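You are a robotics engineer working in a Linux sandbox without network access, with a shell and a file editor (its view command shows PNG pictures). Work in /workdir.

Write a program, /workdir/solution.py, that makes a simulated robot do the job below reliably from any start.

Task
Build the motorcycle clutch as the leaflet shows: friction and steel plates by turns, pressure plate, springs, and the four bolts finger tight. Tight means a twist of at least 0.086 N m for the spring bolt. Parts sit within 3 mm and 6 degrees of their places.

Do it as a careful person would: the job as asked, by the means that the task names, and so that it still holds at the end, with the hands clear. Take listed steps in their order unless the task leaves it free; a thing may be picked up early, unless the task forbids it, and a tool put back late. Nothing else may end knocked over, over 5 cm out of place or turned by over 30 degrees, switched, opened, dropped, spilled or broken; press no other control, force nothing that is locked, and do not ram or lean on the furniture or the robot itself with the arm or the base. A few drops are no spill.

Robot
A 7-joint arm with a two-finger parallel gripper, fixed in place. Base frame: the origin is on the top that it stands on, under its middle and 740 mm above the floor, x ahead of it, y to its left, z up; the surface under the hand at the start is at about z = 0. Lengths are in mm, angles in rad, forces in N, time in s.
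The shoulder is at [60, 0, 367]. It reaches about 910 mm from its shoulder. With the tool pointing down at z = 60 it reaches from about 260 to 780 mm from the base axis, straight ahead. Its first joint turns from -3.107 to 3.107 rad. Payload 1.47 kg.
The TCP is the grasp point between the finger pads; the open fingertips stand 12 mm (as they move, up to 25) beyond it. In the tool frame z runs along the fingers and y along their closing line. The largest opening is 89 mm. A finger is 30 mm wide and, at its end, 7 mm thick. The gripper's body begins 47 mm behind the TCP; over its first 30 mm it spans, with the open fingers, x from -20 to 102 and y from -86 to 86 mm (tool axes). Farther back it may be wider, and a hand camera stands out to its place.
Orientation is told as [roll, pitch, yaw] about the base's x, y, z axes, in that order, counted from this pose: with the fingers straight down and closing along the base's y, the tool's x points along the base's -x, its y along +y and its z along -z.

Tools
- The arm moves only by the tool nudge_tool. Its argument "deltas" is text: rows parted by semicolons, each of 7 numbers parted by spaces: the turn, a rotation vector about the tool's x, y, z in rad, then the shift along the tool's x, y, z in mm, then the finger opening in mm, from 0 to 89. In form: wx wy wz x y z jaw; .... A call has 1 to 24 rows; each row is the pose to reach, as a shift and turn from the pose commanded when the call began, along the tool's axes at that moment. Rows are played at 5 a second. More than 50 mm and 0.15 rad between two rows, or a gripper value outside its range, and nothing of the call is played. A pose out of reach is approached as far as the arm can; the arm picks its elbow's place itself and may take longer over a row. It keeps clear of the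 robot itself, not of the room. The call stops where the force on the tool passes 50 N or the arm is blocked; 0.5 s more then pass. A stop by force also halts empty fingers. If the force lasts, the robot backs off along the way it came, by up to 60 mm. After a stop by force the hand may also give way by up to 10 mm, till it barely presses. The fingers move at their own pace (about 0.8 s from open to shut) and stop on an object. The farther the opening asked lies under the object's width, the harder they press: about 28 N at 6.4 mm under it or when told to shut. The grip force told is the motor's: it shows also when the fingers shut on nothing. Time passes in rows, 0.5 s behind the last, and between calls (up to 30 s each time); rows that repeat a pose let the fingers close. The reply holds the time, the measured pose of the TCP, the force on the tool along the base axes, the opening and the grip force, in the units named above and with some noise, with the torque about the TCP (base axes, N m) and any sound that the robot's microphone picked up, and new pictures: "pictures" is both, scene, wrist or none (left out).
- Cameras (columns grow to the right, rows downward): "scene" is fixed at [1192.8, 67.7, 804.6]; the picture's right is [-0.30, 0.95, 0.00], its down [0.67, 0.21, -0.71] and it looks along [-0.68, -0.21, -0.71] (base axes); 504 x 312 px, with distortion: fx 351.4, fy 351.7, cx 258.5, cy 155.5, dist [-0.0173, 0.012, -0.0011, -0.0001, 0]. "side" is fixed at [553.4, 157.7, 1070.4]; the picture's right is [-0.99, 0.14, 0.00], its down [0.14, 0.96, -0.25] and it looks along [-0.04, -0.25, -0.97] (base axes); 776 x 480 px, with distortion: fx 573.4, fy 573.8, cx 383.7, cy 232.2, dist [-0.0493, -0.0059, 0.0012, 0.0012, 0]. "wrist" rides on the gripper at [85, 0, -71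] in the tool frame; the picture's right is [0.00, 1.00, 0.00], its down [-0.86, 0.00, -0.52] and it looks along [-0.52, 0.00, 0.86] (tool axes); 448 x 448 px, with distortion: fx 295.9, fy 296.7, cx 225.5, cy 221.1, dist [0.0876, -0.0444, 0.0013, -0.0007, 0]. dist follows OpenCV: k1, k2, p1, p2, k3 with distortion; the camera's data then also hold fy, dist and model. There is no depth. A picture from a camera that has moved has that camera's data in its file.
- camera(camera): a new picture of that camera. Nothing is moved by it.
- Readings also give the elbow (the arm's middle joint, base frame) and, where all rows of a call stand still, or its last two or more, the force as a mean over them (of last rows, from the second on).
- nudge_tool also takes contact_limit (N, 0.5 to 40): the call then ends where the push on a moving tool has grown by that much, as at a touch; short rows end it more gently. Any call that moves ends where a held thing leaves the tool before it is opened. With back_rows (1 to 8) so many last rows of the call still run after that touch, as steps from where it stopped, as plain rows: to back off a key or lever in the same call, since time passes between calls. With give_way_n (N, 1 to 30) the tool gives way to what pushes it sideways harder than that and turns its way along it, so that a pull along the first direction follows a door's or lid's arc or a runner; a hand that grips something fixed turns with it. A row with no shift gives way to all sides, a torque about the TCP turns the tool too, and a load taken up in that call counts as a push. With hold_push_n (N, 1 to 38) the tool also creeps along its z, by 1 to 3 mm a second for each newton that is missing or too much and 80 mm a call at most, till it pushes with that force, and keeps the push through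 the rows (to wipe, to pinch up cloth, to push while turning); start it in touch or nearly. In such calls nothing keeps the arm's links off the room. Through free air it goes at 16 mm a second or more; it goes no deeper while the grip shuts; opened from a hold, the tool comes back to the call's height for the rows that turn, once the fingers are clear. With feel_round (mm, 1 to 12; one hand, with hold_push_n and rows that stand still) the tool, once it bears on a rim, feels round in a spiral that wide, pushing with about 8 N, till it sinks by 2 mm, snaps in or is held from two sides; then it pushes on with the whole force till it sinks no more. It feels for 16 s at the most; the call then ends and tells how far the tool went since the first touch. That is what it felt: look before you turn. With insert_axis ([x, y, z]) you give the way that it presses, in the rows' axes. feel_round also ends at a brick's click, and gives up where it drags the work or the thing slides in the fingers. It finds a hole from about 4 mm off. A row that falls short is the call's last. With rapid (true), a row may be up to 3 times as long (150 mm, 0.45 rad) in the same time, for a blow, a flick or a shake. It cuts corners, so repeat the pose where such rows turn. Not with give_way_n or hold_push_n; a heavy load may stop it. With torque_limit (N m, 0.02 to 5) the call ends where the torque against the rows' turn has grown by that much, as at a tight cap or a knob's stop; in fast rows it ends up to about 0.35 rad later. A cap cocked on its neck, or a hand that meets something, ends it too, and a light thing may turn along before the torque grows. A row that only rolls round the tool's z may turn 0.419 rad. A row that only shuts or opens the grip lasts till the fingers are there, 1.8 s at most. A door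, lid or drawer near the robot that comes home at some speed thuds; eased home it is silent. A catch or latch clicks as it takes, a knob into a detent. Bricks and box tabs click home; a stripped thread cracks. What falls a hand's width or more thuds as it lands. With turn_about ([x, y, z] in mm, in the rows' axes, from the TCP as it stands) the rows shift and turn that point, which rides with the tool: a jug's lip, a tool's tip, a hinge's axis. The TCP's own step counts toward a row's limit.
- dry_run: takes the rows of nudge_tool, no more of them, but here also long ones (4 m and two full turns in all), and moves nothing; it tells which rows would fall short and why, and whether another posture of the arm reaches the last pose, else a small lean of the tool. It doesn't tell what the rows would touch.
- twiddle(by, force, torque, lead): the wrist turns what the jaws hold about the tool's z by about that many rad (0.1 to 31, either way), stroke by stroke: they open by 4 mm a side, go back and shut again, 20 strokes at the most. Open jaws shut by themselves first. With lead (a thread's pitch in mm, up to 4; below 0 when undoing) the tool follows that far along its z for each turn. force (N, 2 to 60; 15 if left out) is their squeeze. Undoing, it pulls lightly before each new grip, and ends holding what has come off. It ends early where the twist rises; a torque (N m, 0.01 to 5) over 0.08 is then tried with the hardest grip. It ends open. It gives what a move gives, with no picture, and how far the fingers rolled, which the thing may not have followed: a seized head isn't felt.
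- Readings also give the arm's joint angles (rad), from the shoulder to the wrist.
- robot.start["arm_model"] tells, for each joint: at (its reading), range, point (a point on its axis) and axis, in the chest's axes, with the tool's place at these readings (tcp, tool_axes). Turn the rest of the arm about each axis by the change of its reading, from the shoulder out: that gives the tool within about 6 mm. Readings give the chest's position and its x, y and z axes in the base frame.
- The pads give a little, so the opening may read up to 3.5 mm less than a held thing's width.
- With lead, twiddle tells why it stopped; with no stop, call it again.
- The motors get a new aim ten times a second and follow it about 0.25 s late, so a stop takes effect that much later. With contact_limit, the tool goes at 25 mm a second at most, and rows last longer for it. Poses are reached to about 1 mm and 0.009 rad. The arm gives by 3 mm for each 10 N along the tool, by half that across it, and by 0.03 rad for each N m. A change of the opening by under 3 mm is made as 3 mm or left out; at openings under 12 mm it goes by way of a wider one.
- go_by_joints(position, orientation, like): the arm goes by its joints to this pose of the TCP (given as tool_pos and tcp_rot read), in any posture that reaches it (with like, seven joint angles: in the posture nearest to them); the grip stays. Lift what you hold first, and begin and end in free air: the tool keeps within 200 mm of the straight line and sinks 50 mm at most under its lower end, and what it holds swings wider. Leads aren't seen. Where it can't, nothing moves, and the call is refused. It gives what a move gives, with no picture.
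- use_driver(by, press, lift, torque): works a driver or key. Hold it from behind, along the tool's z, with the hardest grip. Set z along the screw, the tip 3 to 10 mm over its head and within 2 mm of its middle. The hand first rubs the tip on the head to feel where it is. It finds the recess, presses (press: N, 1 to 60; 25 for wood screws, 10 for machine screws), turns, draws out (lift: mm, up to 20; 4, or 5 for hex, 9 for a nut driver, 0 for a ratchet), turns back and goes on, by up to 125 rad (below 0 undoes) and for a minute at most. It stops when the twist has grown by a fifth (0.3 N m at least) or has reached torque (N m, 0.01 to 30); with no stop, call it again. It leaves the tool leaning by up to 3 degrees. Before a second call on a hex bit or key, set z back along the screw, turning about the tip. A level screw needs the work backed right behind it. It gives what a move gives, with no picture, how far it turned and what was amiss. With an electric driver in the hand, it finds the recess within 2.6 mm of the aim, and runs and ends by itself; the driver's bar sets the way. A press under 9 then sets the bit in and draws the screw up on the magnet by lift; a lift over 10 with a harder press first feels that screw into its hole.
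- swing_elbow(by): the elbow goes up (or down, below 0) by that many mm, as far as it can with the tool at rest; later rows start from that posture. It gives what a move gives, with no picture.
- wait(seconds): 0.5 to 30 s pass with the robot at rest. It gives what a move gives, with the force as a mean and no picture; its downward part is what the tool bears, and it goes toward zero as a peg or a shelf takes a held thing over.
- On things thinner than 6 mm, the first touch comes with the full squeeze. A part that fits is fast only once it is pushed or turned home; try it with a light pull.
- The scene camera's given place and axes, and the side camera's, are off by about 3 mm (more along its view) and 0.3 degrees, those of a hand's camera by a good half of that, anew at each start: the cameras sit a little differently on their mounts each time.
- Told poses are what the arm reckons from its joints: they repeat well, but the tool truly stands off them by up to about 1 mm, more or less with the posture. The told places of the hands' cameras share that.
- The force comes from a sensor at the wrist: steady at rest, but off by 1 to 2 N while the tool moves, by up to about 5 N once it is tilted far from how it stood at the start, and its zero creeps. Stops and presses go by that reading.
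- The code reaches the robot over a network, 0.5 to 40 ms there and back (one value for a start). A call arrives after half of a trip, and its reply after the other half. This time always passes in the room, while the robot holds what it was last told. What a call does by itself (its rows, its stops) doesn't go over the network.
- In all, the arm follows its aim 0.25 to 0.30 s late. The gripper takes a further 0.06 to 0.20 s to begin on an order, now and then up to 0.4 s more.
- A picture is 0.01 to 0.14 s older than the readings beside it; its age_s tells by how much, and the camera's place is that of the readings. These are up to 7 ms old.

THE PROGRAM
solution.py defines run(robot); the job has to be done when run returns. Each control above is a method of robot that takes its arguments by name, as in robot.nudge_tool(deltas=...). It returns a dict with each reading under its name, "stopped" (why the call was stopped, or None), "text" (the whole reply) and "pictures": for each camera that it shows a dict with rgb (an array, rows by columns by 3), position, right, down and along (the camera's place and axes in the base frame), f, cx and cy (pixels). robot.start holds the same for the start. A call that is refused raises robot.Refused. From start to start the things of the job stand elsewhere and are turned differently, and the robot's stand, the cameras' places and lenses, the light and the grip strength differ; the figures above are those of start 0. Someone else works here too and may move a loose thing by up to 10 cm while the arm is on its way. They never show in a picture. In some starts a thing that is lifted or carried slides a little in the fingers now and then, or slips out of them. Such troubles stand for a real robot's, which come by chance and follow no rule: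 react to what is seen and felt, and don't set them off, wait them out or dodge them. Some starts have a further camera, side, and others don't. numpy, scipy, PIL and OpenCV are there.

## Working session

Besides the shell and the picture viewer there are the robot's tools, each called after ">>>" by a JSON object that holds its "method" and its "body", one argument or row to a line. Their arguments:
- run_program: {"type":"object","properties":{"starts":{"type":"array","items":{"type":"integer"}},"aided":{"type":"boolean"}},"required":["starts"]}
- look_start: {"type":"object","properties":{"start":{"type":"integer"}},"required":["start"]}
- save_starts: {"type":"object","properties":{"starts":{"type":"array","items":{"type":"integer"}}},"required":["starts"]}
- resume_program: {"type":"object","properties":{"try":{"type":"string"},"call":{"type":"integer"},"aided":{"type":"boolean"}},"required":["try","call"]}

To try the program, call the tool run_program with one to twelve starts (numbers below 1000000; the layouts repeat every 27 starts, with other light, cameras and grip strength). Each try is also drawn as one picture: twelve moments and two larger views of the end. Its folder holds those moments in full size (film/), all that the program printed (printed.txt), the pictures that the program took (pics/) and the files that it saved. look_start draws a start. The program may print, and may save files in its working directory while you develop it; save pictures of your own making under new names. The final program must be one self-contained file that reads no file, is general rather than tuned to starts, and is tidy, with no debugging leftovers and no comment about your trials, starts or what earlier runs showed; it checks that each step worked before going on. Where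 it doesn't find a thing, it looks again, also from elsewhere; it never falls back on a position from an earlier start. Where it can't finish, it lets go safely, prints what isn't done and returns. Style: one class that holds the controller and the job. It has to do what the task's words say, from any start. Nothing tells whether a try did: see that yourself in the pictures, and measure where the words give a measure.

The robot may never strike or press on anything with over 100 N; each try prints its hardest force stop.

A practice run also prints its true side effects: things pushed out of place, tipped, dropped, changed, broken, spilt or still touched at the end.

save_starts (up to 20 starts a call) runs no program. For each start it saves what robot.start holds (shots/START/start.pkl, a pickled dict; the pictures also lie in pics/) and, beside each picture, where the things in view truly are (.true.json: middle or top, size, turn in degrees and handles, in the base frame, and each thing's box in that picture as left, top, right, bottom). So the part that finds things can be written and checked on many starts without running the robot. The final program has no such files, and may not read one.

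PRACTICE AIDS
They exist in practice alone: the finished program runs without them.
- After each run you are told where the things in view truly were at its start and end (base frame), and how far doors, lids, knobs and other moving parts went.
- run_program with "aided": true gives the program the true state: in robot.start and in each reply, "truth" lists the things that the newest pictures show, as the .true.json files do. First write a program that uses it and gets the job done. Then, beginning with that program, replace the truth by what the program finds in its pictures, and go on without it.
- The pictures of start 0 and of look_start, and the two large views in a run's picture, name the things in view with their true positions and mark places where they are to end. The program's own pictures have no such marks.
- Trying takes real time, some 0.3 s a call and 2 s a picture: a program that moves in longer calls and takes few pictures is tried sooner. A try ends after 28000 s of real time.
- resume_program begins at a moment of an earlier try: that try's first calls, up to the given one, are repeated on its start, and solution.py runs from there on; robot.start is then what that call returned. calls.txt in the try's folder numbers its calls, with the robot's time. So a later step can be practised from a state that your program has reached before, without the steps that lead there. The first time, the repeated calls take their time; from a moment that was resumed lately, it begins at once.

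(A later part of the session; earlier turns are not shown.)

View /workdir/v/m.png

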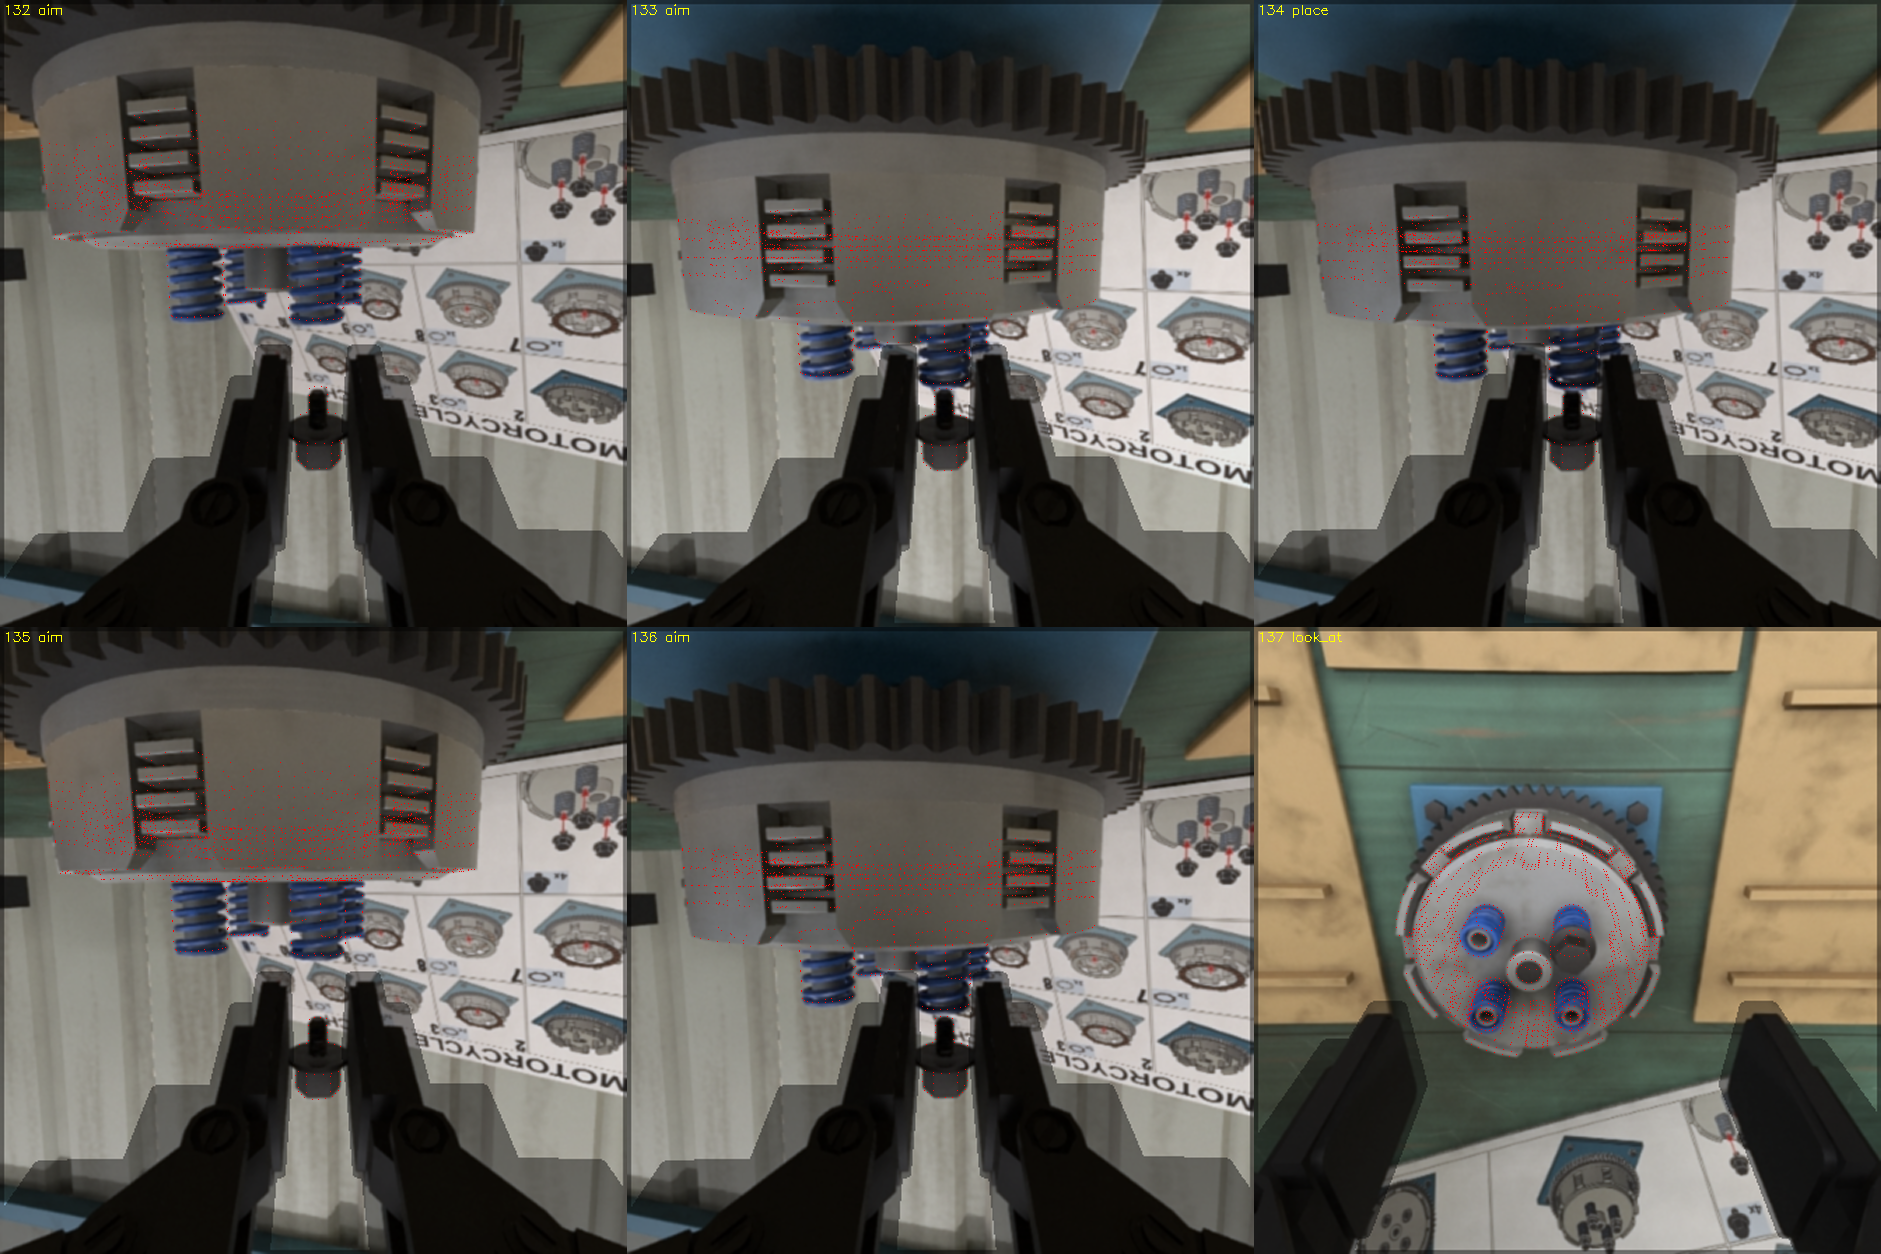

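```bash
cd /workdir; ls; wc -l src/*.py; cat src/a_geometry.py
```

```text
__pycache__
dev
pics
runs
shots
solution.py
src
start0
v
  276 src/a_geometry.py
  200 src/b_vision.py
  111 src/c_detect.py
   82 src/d_plan.py
  665 src/e_job.py
 1334 total
"""Builds a motorcycle clutch: plates by turns, pressure plate, springs and bolts.

Lengths are in mm and angles in rad. A pose is a 4 x 4 matrix. A thing has a kind and a
pose; its kind gives the edges by which it is seen and the solids that the hand avoids.
"""
from functools import lru_cache
from itertools import product
from types import SimpleNamespace as Record

import cv2
import numpy as np
from numpy import pi
from numpy.linalg import inv, norm
from scipy.spatial.transform import Rotation

X, Y, Z = np.eye(3)


# ---------------------------------------------------------------- geometry

def frame(shift=(0, 0, 0), turn=(0, 0, 0)):
    pose = np.eye(4)
    pose[:3, :3] = cv2.Rodrigues(np.array(turn, float))[0]
    pose[:3, 3] = shift
    return pose


def spin(turn):
    return frame(turn=turn)


def carry(pose, points):
    return np.asarray(points, float) @ pose[:3, :3].T + pose[:3, 3]


def offset(start, end):
    """Shift and turn from one pose to another, along the axes of the first."""
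    step = inv(start) @ end
    return np.r_[step[:3, 3], Rotation.from_matrix(step[:3, :3]).as_rotvec()]


def moved(pose, step):
    return pose @ frame(step[:3], step[3:])


def tilt(pose):
    """Angle between a pose's z and the vertical, whichever end is up."""
    return np.arccos(min(1.0, abs(pose[2, 2])))


def heading(vector):
    return np.arctan2(vector[1], vector[0])


def tube(inner, outer, low, high, x=0, y=0):
    return [x, y, 0, 0, inner or -1e3, outer, low, high]


def box(x0, x1, y0, y1, low, high):
    return [(x0 + x1) / 2, (y0 + y1) / 2, abs(x1 - x0) / 2, abs(y1 - y0) / 2, -1e3, 0, low, high]


def distance(points, thing):
    """Signed distance of each point from a thing's solids."""
    local = carry(inv(thing.pose), points)[..., None, :]
    x, y, half_x, half_y, inner, outer, low, high = thing.kind.solids.T

    def join(a, b):
        return np.hypot(np.maximum(a, 0), np.maximum(b, 0)) + np.minimum(np.maximum(a, b), 0)

    radius = join(abs(local[..., 0] - x) - half_x, abs(local[..., 1] - y) - half_y)
    return join(np.maximum(radius - outer, inner - radius),
                np.maximum(local[..., 2] - high, low - local[..., 2])).min(-1)


# An edge is a row of points, each with its direction and a flag: seen only as an outline.

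def arc(radius, z, count, span=(0, 2 * pi), x=0, outline=0):
    a = span[0] + (span[1] - span[0]) * (np.arange(count) + 0.5) / count
    return np.c_[x + radius * np.cos(a), radius * np.sin(a), 0 * a + z,
                 -np.sin(a), np.cos(a), 0 * a, 0 * a + outline]


def line(start, end, count, outline=0):
    way = np.subtract(end, start)
    points = start + (np.arange(count)[:, None] + 0.5) / count * way
    return np.c_[points, np.tile([*way / norm(way), outline], (count, 1))]


def around(count, *edges, first=0):
    edges = np.vstack(edges)
    turns = [spin(Z * (first + 2 * pi * k / count)) for k in range(count)]
    return np.vstack([np.c_[carry(t, edges[:, :3]), carry(t, edges[:, 3:6]), edges[:, 6]]
                      for t in turns])


def both_sides(start, end, count):
    edge = line(start, end, count)
    return np.vstack([edge, edge * [1, -1, 1, 1, -1, 1, 1]])


def kind(name, solids, *edges, order=1, layer='colour'):
    """A kind of thing; order is the number of turns about its z in which it looks the same."""
    solids = np.array(solids, float)
    reach = solids[:, 2:4] + solids[:, 5:6]
    low, high = np.c_[solids[:, :2] - reach, solids[:, 6]].min(0), np.c_[solids[:, :2] + reach, solids[:, 7]].max(0)
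    return Record(name=name, solids=solids, middle=(low + high) / 2, half=(high - low) / 2,
                  edges=np.vstack(edges) if edges else None, order=order, layer=layer)


def thing(of_kind, pose):
    return Record(kind=of_kind, pose=pose, quality=0.0)


def gaps(points, things):
    """Each point's distance from the nearest of the things; exact up to 20 mm."""
    least = np.full(points.shape[:-1], 20.0)
    for other in things:
        near = (abs(carry(inv(other.pose), points) - other.kind.middle) < other.kind.half + 20).all(-1)
        if near.any():
            least[near] = np.minimum(least[near], distance(points[near], other))
    return least


# ---------------------------------------------------------------- the parts

BOARD, POST_TOP = 6, 97
POSTS = [27 * np.array([np.cos(a), np.sin(a), 0]) for a in pi / 4 + pi / 2 * np.arange(4)]

BASKET = kind(
    'basket',
    [box(-70, 70, -70, 70, 0, 8), tube(0, 75, 0, 38), tube(57.5, 63.6, 0, 73.7), tube(0, 41, 0, 70)]
    + [tube(0, 5.2, 0, POST_TOP, *post[:2]) for post in POSTS],
    around(8, arc(63.6, 73.7, 6, (0.19, 0.6)), arc(60, 73.7, 6, (0.19, 0.6)),
           both_sides([60, 10.1, 73.7], [62, 10.1, 73.7], 1)),
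    around(4, arc(3, POST_TOP + 0.2, 10, x=27), first=pi / 4),
    around(6, line([9.1, -4.2, 71.3], [9.1, 4.2, 71.3], 4)), order=2)
FRICTION = kind(
    'friction plate', [tube(44.4, 56.3, -1.5, 1.5)],
    around(24, *(arc(radius, 1.5, 2, (0.05, 0.21)) for radius in (44.6, 56)),
           both_sides([49, 0.9, 1.5], [52, 0.9, 1.5], 1)),
    around(8, line([62.7, -5, 1.2], [62.7, 5, 1.2], 3),
           both_sides([57.5, 6, 1.2], [62, 6, 1.2], 3)), order=8)
STEEL = kind(
    'steel plate', [tube(42.5, 56.3, -1, 1)],
    arc(56.3, 1, 64),
    around(8, arc(42.5, 1, 6, (0.14, 0.645)), line([39.2, -2.7, 1], [39.2, 2.7, 1], 3),
           both_sides([39.7, 3.5, 1], [41.7, 3.5, 1], 2)), order=8)
PRESSURE = kind(
    'pressure plate', [tube(0, 55.95, -9.1, -2.1), tube(0, 52.95, -4, 0), tube(0, 9.8, 0, 14.1)],
    arc(53, 0, 40), arc(56, -2.1, 40), arc(56, -9.1, 40), arc(9.8, 14.1, 16), arc(5.8, 14.1, 16),
    around(4, arc(5.6, 0, 16, x=27), first=pi / 4), order=4)
SPRING = kind(
    'spring', [tube(0, 8.1, -10.5, 10.5)],
    around(36, line([8.1, 0, -9.5], [8.1, 0, 9.5], 6, outline=1)),
    arc(7.8, 10.4, 24, outline=1), arc(7.8, -10.4, 24, outline=1), layer='blue')
BOLT = kind(
    'bolt', [tube(0, 2.8, -10.6, 0), tube(0, 9.4, 0, 2), tube(0, 6, 2, 11)],
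    around(6, line([6, -3, 11], [6, 3, 11], 3), line([6, 3.5, 3], [6, 3.5, 10], 3)),
    arc(9.4, 2, 24), arc(9.4, 0, 24, outline=1), arc(2.8, -10.6, 8, outline=1),
    around(12, line([2.8, 0, -10], [2.8, 0, -1], 4, outline=1)), order=6)
STAND = kind('stand', [box(-160, 140, -125, 205, 70, 100), tube(0, 75, 100, 430, x=60),
                       tube(0, 45, 100, 900, -100, 170)])
GROUND = kind('bench and boards', [box(-900, 900, -900, 900, -40, 0), box(-100, 100, 122, 210, 0, BOARD),
                                   box(108, 417, -90, 210, 0, BOARD), box(-417, -108, -90, 210, 0, BOARD)])
RACKS = kind('rails, bar and pegs',
             [box(x - 60, x + 60, y - 3, y + 3, 0, 16) for x in (-340, -185, 185, 340) for y in (-50, 10, 110, 170)]
             + [box(-100, 100, 175, 210, 0, 14)] + [tube(0, 3.5, 0, 16, x, 144) for x in (-75, -25, 25, 75)])
LEAFLET = kind('room of the leaflet', [box(-330, 330, -450, -108 - z / 4, z, z + 40) for z in range(0, 280, 40)])
RINGS, SMALL = (FRICTION, STEEL), (SPRING, BOLT)
PLATES = (FRICTION, STEEL, PRESSURE)


# ---------------------------------------------------------------- the hand

CAMERA = np.array([85, 0, -71])
GAZE = np.array([-0.519, 0, 0.855])


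def fingertip(opening):
    """How far the fingertips stand beyond the TCP."""
    return np.interp(opening, [0, 12, 30, 50, 70, 89], [24.3, 25.1, 25, 22.8, 18.8, 12.2])


def finger_boxes(opening):
    tip, gap = fingertip(opening), opening / 2
    return [(-half, half, side * (gap + inner), side * (gap + outer), tip - back, tip - front)
            for half, inner, outer, back, front in
            [(15, 0, 7, 13, 0), (15, 0, 12.5, 38, 13), (15, 2, 24, 58, 38), (7, 12, 44, 90, 48)]
            for side in (1, -1)]


@lru_cache(None)
def hand_points(opening):
    """Points on the surface of the fingers, the gripper's body, its camera and the wrist."""
    body = [(-24, 32, -54, 54, -150, -45), (30, 85, -6, 6, -128, -88),
            (76, 112, -15, 15, -100, -64), (-39, 39, -39, 39, -290, -120)]
    points = []
    for limits, pitch in zip(finger_boxes(opening) + body, [4, 4, 7, 7, 11, 11, 15, 15, 15, 20, 12, 30]):
        axes = [np.linspace(a, b, int(abs(b - a) / pitch) + 2) for a, b in np.reshape(limits, (3, 2))]
        points += [p for p in product(*axes) if any(v in (a[0], a[-1]) for v, a in zip(p, axes))]
    return np.array(points)


def outline(opening, held=None):
    """The hand's points, with those of the part that it holds."""
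    points = hand_points(round(opening))
    return np.vstack([points, carry(held.pose, held.kind.edges[::3, :3])]) if held else points


def grasp_pose(point, closing, up, lean, shift, depth, opening):
    """The hand with a point between its pads: depth from their tips and shift from their middle."""
    pose = frame(point)
    pose[:3, :3] = np.c_[np.cross(up, closing), closing, -up]
    return pose @ spin(lean) @ frame([-shift, 0, depth - fingertip(opening)])


def view_pose(target, range_, yaw, lean):
    """The hand with its camera aimed at a target; at a lean of 0.55 it looks straight down."""
    pose = spin(Z * yaw) @ spin(Y * (lean + pi))
    return frame(target - carry(pose, CAMERA + GAZE * range_)) @ pose


# ---------------------------------------------------------------- the arm

def make_arm(start):
    model, chest = start['arm_model'], np.array(start['chest position'], float)
    left, _, right = np.linalg.svd(np.transpose(model['tool_axes']))
    tool = frame(model['tcp'] + chest)
    tool[:3, :3] = left @ right
    axes = np.array(model['axis'])
    return Record(at=np.array(model['at']), points=model['point'] + chest, tool=tool,
                  axes=axes / norm(axes, axis=1, keepdims=True), limits=np.transpose(model['range']))


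def arm_pose(arm, angles):
    """The hand's pose, and each joint's place and axis."""
    pose, points, axes = np.eye(4), [], []
    for point, axis, change in zip(arm.points, arm.axes, angles - arm.at):
        points.append(carry(pose, point))
        axes.append(pose[:3, :3] @ axis)
        step = spin(axis * change)
        step[:3, 3] = point - step[:3, :3] @ point
        pose = pose @ step
    return pose @ arm.tool, np.array(points), np.array(axes)


def arm_angles(arm, goal):
    """Joint angles for a pose, elbow up and as near to a plane as can be; None if out of reach."""
    wrist = goal[:3, 3] - goal[:3, 2] * 247 - arm.points[0]
    if norm(wrist) > 725:
        return None
    rest = np.array([heading(wrist), 0.3, 0, 2, 0, 0.8, heading(wrist) - heading(goal[:3, 1]) - pi / 2])
    low, high = arm.limits + [[0.08], [-0.08]]
    low[3], low[6], high[6] = 0.55, -np.inf, np.inf
    angles = rest
    for pull in (3e-3, 1e-6):
        pulls = pull * np.array([0.5, 0, 1, 0, 0.5, 0, 0])
        for _ in range(25):
            pose, points, axes = arm_pose(arm, angles)
            error = np.r_[(goal - pose)[:3, 3] / 300, cv2.Rodrigues(goal[:3, :3] @ pose[:3, :3].T)[0].ravel()]
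            slopes = np.c_[np.cross(axes, pose[:3, 3] - points) / 300, axes]
            stiff = 1e-3 + 10 * ((angles <= low) | (angles >= high))
            step = np.linalg.solve(slopes @ slopes.T + np.diag(pulls + stiff), slopes @ error + pulls * (rest - angles))
            angles = np.clip(angles + step * min(1, 0.4 / abs(step).max()), low, high)
            if abs(step).max() < 3e-3:
                break
    angles[6] = (angles[6] + pi) % (2 * pi) - pi
    return angles if norm(error) < 3e-3 and all(abs(angles[[2, 4, 6]]) < [1, 2, 2.95]) else None


def arm_strain(angles):
    """A cost for postures that are twisted or near a joint's limit."""
    excess = [abs(angles[2]) - 0.2, abs(angles[4]) / 2 - 0.4, abs(angles[6]) - 2.4,
              0.9 - angles[3], 3 * (angles[3] - 2.9)]
    return 8 * np.maximum(excess, 0).sum()
```

```bash
cd /workdir; cat src/b_vision.py
```

```text
# ---------------------------------------------------------------- pictures

FAINT = 4.0
MOUNT_SLACK = np.array([1.1, 1.1, 2, 0.0018, 0.0018, 0.0018])


def project(view, points):
    local = (np.asarray(points, float) - view.pose[:3, 3]) @ view.pose[:3, :3]
    depth = np.maximum(local[..., 2], 1)
    x, y = np.clip(local[..., 0] / depth, -1.2, 1.2), np.clip(local[..., 1] / depth, -1.2, 1.2)
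    k1, k2, p1, p2, k3 = view.lens
    r2 = x * x + y * y
    gain = 1 + r2 * (k1 + r2 * (k2 + r2 * k3))
    return np.stack([x * gain + 2 * p1 * x * y + p2 * (r2 + 2 * x * x),
                     y * gain + 2 * p2 * x * y + p1 * (r2 + 2 * y * y)], -1) * view.focal + view.centre


def sample(image, pixels):
    flat = np.float32(pixels).reshape(-1, pixels.shape[-2], 2)
    values = cv2.remap(image, flat, None, cv2.INTER_LINEAR)
    return values.reshape(pixels.shape[:-1] + image.shape[2:])


def blur(image, width):
    return cv2.GaussianBlur(image, (0, 0), width)


def disc(radius):
    return cv2.getStructuringElement(cv2.MORPH_ELLIPSE, (2 * radius + 1,) * 2)


def unit_slopes(image):
    """Each channel's slopes, scaled so that together they are near 1 on any clear edge."""
    slopes = np.array([cv2.Sobel(image, -1, *order, scale=1 / 8).reshape(*image.shape[:2], -1)
                       for order in ((1, 0), (0, 1))])
    return slopes / np.sqrt((slopes ** 2).sum((0, 3), keepdims=True) + FAINT ** 2)


def edge_field(image):
    """Each pixel's edge direction as a doubled angle."""
    dx, dy = unit_slopes(image)
    return blur(np.dstack([(dx * dx - dy * dy).sum(2), 2 * (dx * dy).sum(2)]), 1.0)


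def make_view(picture, hand, opening, mount, white):
    """A picture with its camera, and with a mask of what the fingers leave in sight."""
    left, _, right = np.linalg.svd(np.c_[picture['right'], picture['down'], picture['along']])
    told = frame(picture['position'])
    told[:3, :3] = left @ right
    rgb = blur(np.float32(picture['rgb'] / white), 0.7)
    blueness = np.sqrt(rgb[..., 2]) - np.sqrt(rgb[..., 1])
    blueness = blur(cv2.morphologyEx(np.clip(blueness, -0.7, 2.6), cv2.MORPH_CLOSE, disc(4)), 0.7)
    blue = np.clip((rgb[..., 2] / (rgb[..., 1] + 5) - 1.35) * 4, 0, 1)
    dark = np.clip((130 - rgb.mean(2)) / 50, 0, 1) * np.exp(-np.log(rgb + 8).var(2) / 0.004)
    wood = (rgb[..., 0] > rgb[..., 1]) & (rgb[..., 1] > 1.28 * rgb[..., 2])
    view = Record(told=told, pose=moved(told, mount), hand=hand, rgb=rgb,
                  focal=np.array([picture['f'], picture.get('fy', picture['f'])]),
                  centre=np.array([picture['cx'], picture['cy']]),
                  lens=picture.get('dist', np.zeros(5)), tints={'spring': blue, 'bolt': dark, 'wood': np.float32(wood)},
                  layers={'colour': np.sqrt(rgb) @ np.float32([[8, 36, 0], [8, -36, 16], [8, 0, -16]]),
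                          'blue': 25 * blueness})
    view.fields = {name: edge_field(image) for name, image in view.layers.items()}
    free = np.ones(rgb.shape[:2], np.uint8)
    for limits in finger_boxes(opening):
        corners = project(view, carry(hand, list(product(*np.reshape(limits, (3, 2))))))
        cv2.fillConvexPoly(free, cv2.convexHull(np.int32(corners.round())), 0)
    view.free = np.float32(cv2.erode(free, disc(3), borderValue=0))
    return view


def hidden(view, points, others):
    """Which points lie behind other things."""
    rays = points[:, None] + towards(view, points)[:, None] * np.arange(3, 140, 3.0)[:, None]
    return gaps(rays, others).min(1) < 0


def in_sight(view, points, others=()):
    return (sample(view.free, project(view, points)) > 0.99) & ~hidden(view, points, others)


def towards(view, points):
    way = view.pose[:3, 3] - points
    return way / norm(way, axis=-1, keepdims=True)


def visible_edges(part, view, others):
    edges = part.kind.edges
    points = carry(part.pose, edges[:, :3])
    steps = np.array([-9, -6, -4, -2.5, -1.2, 1.2, 2.5, 4, 6, 9, 12, 16])
    inside = distance(points[:, None] + towards(view, points)[:, None] * steps[:, None], part) < -0.12
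    covered = (inside & ((steps > 0) | (edges[:, 6:] > 0))).any(1)
    return edges[~covered & in_sight(view, points, others)]


def edge_pixels(view, pose, edges):
    """Where edge points fall in a picture, and the normals there, for one pose or a stack."""
    turn, shift = np.swapaxes(pose[..., :3, :3], -1, -2), pose[..., None, :3, 3]
    pixels = project(view, edges[:, :3] @ turn + shift)
    along = project(view, (edges[:, :3] + 0.2 * edges[:, 3:6]) @ turn + shift) - pixels
    return pixels, along[..., ::-1] * [1, -1] / (norm(along, axis=-1, keepdims=True) + 1e-9)


def agreement(field, pixels, normals):
    x, y = normals[..., 0], normals[..., 1]
    values = sample(field, pixels)
    return values[..., 0] * (x * x - y * y) + values[..., 1] * 2 * x * y


def nearest_edges(image, pixels, normals, reach):
    """Looks along each normal for an edge; gives its place and a weight."""
    steps = np.arange(-reach - 1, reach + 1.01, 0.5)
    across = pixels[:, None] + normals[:, None] * steps[:, None]
    along = (normals[:, ::-1] * [1, -1])[:, None]
    profile = sum(sample(image, across + k * along) for k in (-1, 0, 1)) / 3
    profile = profile.reshape(len(pixels), len(steps), -1)
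    slope, steps = norm(profile[:, 2:] - profile[:, :-2], axis=2), steps[2:-2]
    before, at, after = slope[:, :-2], slope[:, 1:-1], slope[:, 2:]
    peaks = (at >= before) * (at > after) * at
    best = np.arange(len(pixels)), np.argmax(peaks * np.exp(-(steps / reach) ** 2), axis=1)
    between = 0.25 * (before - after)[best] / np.minimum((before - 2 * at + after)[best], -1e-6)
    shift = steps[best[1]] + np.clip(between, -0.5, 0.5)
    return pixels + normals * shift[:, None], np.clip((peaks[best] - 2) / 8, 0, 1)


def sightings(part, views, others):
    found = [(view, visible_edges(part, view, others)) for view in views]
    return [(view, edges) for view, edges in found if len(edges) >= 10]


def quality(part, seen, poses):
    """How well the pictures bear out each pose: 0 for clutter, near 1 for a clear match."""
    total = sum(agreement(view.fields[part.kind.layer], *edge_pixels(view, poses, edges)).sum(-1)
                for view, edges in seen)
    return total / (sum(len(edges) for _, edges in seen) + 30)


def solve(misfit, values, scale, rounds):
    """Robust least squares, with a unit spring that draws each value to zero."""
    unit = np.eye(len(values))
    for _ in range(rounds):
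        errors = misfit(values)
        slopes = np.array([misfit(values + 1e-3 * axis) - errors for axis in unit]) * 1e3
        weighted = slopes / (1 + (errors / scale) ** 2)
        values = values - np.linalg.solve(weighted @ slopes.T + unit, weighted @ errors + values)
    return values


def match_edges(part, seen, reach):
    matches = []
    for view, edges in seen:
        pixels, normals = edge_pixels(view, part.pose, edges)
        targets, weights = nearest_edges(view.layers[part.kind.layer], pixels, normals, reach)
        matches.append((view, edges[:, :3], targets, normals * weights[:, None]))
    return matches


def edge_errors(pose, matches):
    return np.concatenate([((project(view, carry(pose, points)) - targets) * normals).sum(1)
                           for view, points, targets, normals in matches])


def refine(part, views, slack, others=()):
    """Fits a pose to the edges near it; slack is the doubt in each of its shifts and turns."""
    start, step = part.pose, np.zeros(6)
    seen = sightings(part, views, others)
    part = thing(part.kind, start)
    for reach in (3, 2, 1.5, 1.5) if seen else ():
        matches = match_edges(part, seen, reach)
        step = solve(lambda v: edge_errors(moved(start, v * slack), matches), step, 0.6, 3)
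        part.pose = moved(start, step * slack)
    part.quality = quality(part, seen, part.pose)
    return part


def search(part, views, slack, others=(), count=400):
    """The pose within about slack of the given one that the pictures bear out best."""
    seen, chance = sightings(part, views, others), np.random.default_rng(0)
    if not seen:
        return thing(part.kind, part.pose)
    steps = np.zeros((1, 6))
    for spread in (1, 0.4, 0.2, 0.1):
        noise = chance.uniform(-spread, spread, (count, 6)) * slack
        steps = np.vstack([steps, steps[np.arange(count) % len(steps)] + noise])
        poses = np.tile(np.eye(4), (len(steps), 1, 1))
        poses[:, :3, :3], poses[:, :3, 3] = Rotation.from_rotvec(steps[:, 3:]).as_matrix(), steps[:, :3]
        scores = quality(part, seen, part.pose @ poses)
        best = np.argsort(-scores)[:12]
        steps = steps[best]
    found = thing(part.kind, moved(part.pose, steps[0]))
    found.quality = scores[best[0]]
    return found


def track(part, views, slack, others=()):
    """Follows a part that is most likely where it was, but may have moved by up to slack."""
    close = np.array([0.7, 0.7, 0.7, 0.012, 0.012, 0.02])
    still, shifted = (refine(guess, views, close, others) for guess in (part, search(part, views, slack, others)))
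    return shifted if shifted.quality > still.quality + 0.06 else still
```

```bash
cd /workdir; cat src/c_detect.py src/d_plan.py
```

```text
# ---------------------------------------------------------------- finding things

def from_above(view, z, pitch):
    """A grid of points on the plane at height z, and the pixel that shows each."""
    eye, gaze = view.pose[:3, 3], view.pose[:3, 2]
    depth = min((z - eye[2]) / min(gaze[2], -0.3), 700)
    steps = np.arange(-depth, depth, pitch)
    x, y = np.meshgrid(*((eye + gaze * depth)[:2, None] + steps))
    grid = np.dstack([x, y, 0 * x + z])
    return grid, project(view, grid)


def peaks(view, score, grid, least, radius, others):
    """The best few tops of a score that no other thing hides."""
    tops = (score > least) & (score >= cv2.dilate(score, np.ones((2 * radius + 1,) * 2)))
    spots = grid[tops][np.argsort(-score[tops])]
    return spots[~hidden(view, spots, others)][:8]


def round_spots(view, z, radii, others=(), pitch=1.5):
    """Middles of what looks like circles with these radii."""
    grid, pixels = from_above(view, z, pitch)
    dx, dy = unit_slopes(blur(sample(view.layers['colour'], pixels), 1)) * sample(view.free, pixels)[..., None]
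    x, y = np.meshgrid(*[np.arange(-50, 51) * pitch] * 2)
    score, angle = 0, np.arctan2(y, x)
    for radius in radii:
        weight = np.exp(-((np.hypot(x, y) - radius) / 2) ** 2)
        outward = cv2.filter2D(dx, -1, weight * np.cos(angle)) + cv2.filter2D(dy, -1, weight * np.sin(angle))
        score += norm(outward, axis=2) / weight.sum()
    return peaks(view, score, grid, 0.45, 14, others)


def best_of(parts):
    return max(parts, key=lambda part: part.quality, default=None)


def find_basket(view):
    """The likeliest basket in a picture, taken to stand on the bench."""
    found = []
    for spot in round_spots(view, 72, (10, 64)):
        start = thing(BASKET, frame(spot * [1, 1, 0]))
        start = search(start, [view], [3, 3, 0, 0, 0, pi / 8])
        found += [refine(thing(BASKET, start.pose @ spin(Z * k * pi / 4)), [view], [2, 2, 0, 0, 0, 0.05])
                  for k in range(4)]
    return best_of(found)


def find_front(view, basket):
    """The basket's pose, turned so that y points to the bench's front: the boards lie that way."""
    grid = np.array(list(product(range(-400, 401, 10), range(-200, 201, 10), [BOARD])), float)
    expected = (abs(grid[:, 0]) > 115) * (grid[:, 1] > -90) - 2.0 * (grid[:, 1] < -120)
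    wood = (view.tints['wood'] - 0.3) * view.free
    return max((basket.pose @ spin(Z * k * pi / 2) for k in range(4)),
               key=lambda pose: sample(wood, project(view, carry(pose, grid))) @ expected)


def calibrate(basket, views):
    """Fits the basket and the wrist camera's true mount to views from all round."""
    slack = np.array([6, 6, 0.1, 0, 0, 0.02])
    fits = [refine(search(basket, [view], slack), [view], slack) for view in views]

    def adopt(values):
        for view in views:
            view.pose = moved(view.told, values[6:] * MOUNT_SLACK)
        return moved(basket.pose, values[:6] * slack)

    values = np.zeros(12)
    for reach in (2, 2, 2, 1.5, 1.5):
        matches = [match for fit, view in zip(fits, views)
                   for match in match_edges(fit, sightings(fit, [view], ()), reach)]
        values = solve(lambda v: edge_errors(adopt(v), matches), values, reach / 3, 5)
        fits = [thing(BASKET, adopt(values))] * len(views)
    return refine(fits[0], views, slack), values[6:] * MOUNT_SLACK


LYING = np.array([2, 2, 2, 0.03, 0.03, 0.03])
LOOSE = np.array([4, 4, 4, 0.1, 0.1, 0.1])


def find_plates(views, kinds, z=18, others=()):
    """Plates of these kinds at about that height, each as the kind that fits it best."""
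    found = []
    for spot in (spot for view in views for spot in round_spots(view, z, (44, 56), others)):
        if all(norm(spot - part.pose[:3, 3]) > 25 for part in found):
            guesses = [search(thing(of_kind, frame(spot)), views, [3, 3, 3, 0.04, 0.04, pi / of_kind.order],
                              others) for of_kind in kinds]
            found.append(best_of(refine(guess, views, LYING, others) for guess in guesses))
    return found


def tinted_spots(view, of_kind, z, others):
    """Middles of small blots in a spring's or a bolt's colour."""
    grid, pixels = from_above(view, z, 1.0)
    tint = sample(view.tints[of_kind.name] * view.free, pixels)
    return peaks(view, blur(tint, 5) - blur(tint, 12), grid, 0.17, 8, others)


def fit_small(of_kind, spot, views, others):
    """The spring or bolt near a spot: standing, leaning or lying."""
    if of_kind is SPRING:
        attitudes = [(0, 0), *product([0.6], np.arange(4) / 2), *product([pi / 2], np.arange(6) / 6)]
    else:
        attitudes = [(0, 0), (pi, 0), *product([0.5], np.arange(6) / 3), *product([1.94], np.arange(12) / 6)]
    slack = np.array([6, 6, 6, 0.3, 0.3, pi / 6 * (of_kind is BOLT)])
    guesses = [search(thing(of_kind, frame(spot - 2 * Z, Z * pi * way) @ spin(Y * lean)), views, slack, others, 250)
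               for lean, way in attitudes]
    guesses.sort(key=lambda guess: -guess.quality)
    return best_of(refine(search(guess, views, slack / 2, others), views, slack / 2, others)
                   for guess in guesses[:4])


# ---------------------------------------------------------------- ways to hold a part

def both_ways(*values):
    return [0, *values, *np.negative(values)]


def grasp(part, cost, point, closing, up, lean, shift, depths, width):
    """One way to take a part; depths are the least and the best depth of the point in the pads."""
    return Record(cost=cost, least=depths[0], depth=depths[1], width=width, opening=width + 6,
                  pose=grasp_pose(carry(part.pose, point), closing, up, lean, shift, depths[1], width))


def ring_grasps(ring):
    """Pinches of the rim, across a tab or a tooth."""
    radius, width = (52.2, 21) if ring.kind is FRICTION else (47.7, 17)
    up = ring.pose[:3, 2] * np.sign(ring.pose[2, 2])
    for k, side, roll, pitch in product(range(8), (1, -1), np.arange(-7, 8) / 20, both_ways(0.06, 0.12)):
        way = carry(spin(Z * k * pi / 4), X)
        rise = width / 2 * abs(roll) + 10 * abs(pitch)
        yield grasp(ring, 30 * abs(roll) + 40 * abs(pitch), radius * way, side * ring.pose[:3, :3] @ way, up,
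                    [roll, pitch, 0], 0, (rise + 0.5, rise + 4), width)


def boss_grasps(plate):
    """Grips of the pressure plate's boss."""
    for k, pitch in product(range(16), both_ways(0.15, 0.3, 0.45, 0.6, 0.7)):
        shift = -12 * pitch
        height = 1.5 + (15 - abs(shift)) * np.sin(abs(pitch))
        yield grasp(plate, 10 * abs(pitch), height * Z, plate.pose[:3, :3] @ carry(spin(Z * k * pi / 8), Y),
                    plate.pose[:3, 2], Y * pitch, shift, (-1, 0), 22)


def standing_grasps(part):
    """Grips of a spring's upper coils or a bolt's head."""
    axis = part.pose[:3, 2] * np.sign(part.pose[2, 2])
    top = 11 * Z * np.sign(part.pose[2, 2])
    pitches = both_ways(0.15, 0.3, 0.45) if part.kind is SPRING else both_ways(0.2)
    for k, pitch, shift in product(range(24), pitches, both_ways(6, 11)):
        closing = part.pose[:3, :3] @ carry(spin(Z * k * pi / 12), X)
        cost = 15 * abs(pitch) + abs(shift) / 2
        if part.kind is SPRING:
            yield grasp(part, cost, top, closing, axis, Y * pitch, shift, (5, 10), 17)
        elif k % 2 == 0:
            yield grasp(part, cost + k % 4, top, closing, axis, Y * pitch, shift, (4, 7 - 6 * abs(pitch)), 14)


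def lying_grasps(part):
    """Grips across a lying spring's coils or a lying bolt's flange."""
    closing = np.cross(part.pose[:3, 2], Z)
    point, width = (0 * Z, 17) if part.kind is SPRING else (Z, 19)
    for side, roll, pitch, shift in product((1, -1), both_ways(0.2), np.arange(-8, 9) * 0.15, both_ways(5, 10)):
        yield grasp(part, 6 * abs(abs(pitch) - 0.75) + abs(shift) / 9 + 30 * abs(roll), point,
                    side * closing / norm(closing), Z, [roll, pitch, 0], shift, (1.5, 6), width)


def end_grasps(spring):
    """Grips of a lying spring by its ends, good only for moving it."""
    for side, pitch, shift in product((1, -1), both_ways(0.2, 0.4), both_ways(4, 8)):
        yield grasp(spring, 8 + 10 * abs(pitch) + abs(shift) / 4, 0 * Z, side * spring.pose[:3, 2], Z,
                    Y * pitch, shift, (1.5, 6), 22)


def grasps(part):
    if part.kind in PLATES:
        return list(ring_grasps(part) if part.kind in RINGS else boss_grasps(part))
    if (abs(part.pose[2, 2]) if part.kind is SPRING else part.pose[2, 2]) > 0.75:
        return list(standing_grasps(part))
    return [*lying_grasps(part), *(end_grasps(part) if part.kind is SPRING else ())]


def cheapest(options, surcharge):
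    """The option with the least cost and surcharge; dear ones are not even looked at."""
    best, least = None, np.inf
    for option in sorted(options, key=lambda option: option.cost):
        if option.cost + 1 > least:
            break
        total = option.cost + surcharge(option, least - option.cost)
        if total < least:
            best, least, option.total = option, total, total
    return best
```

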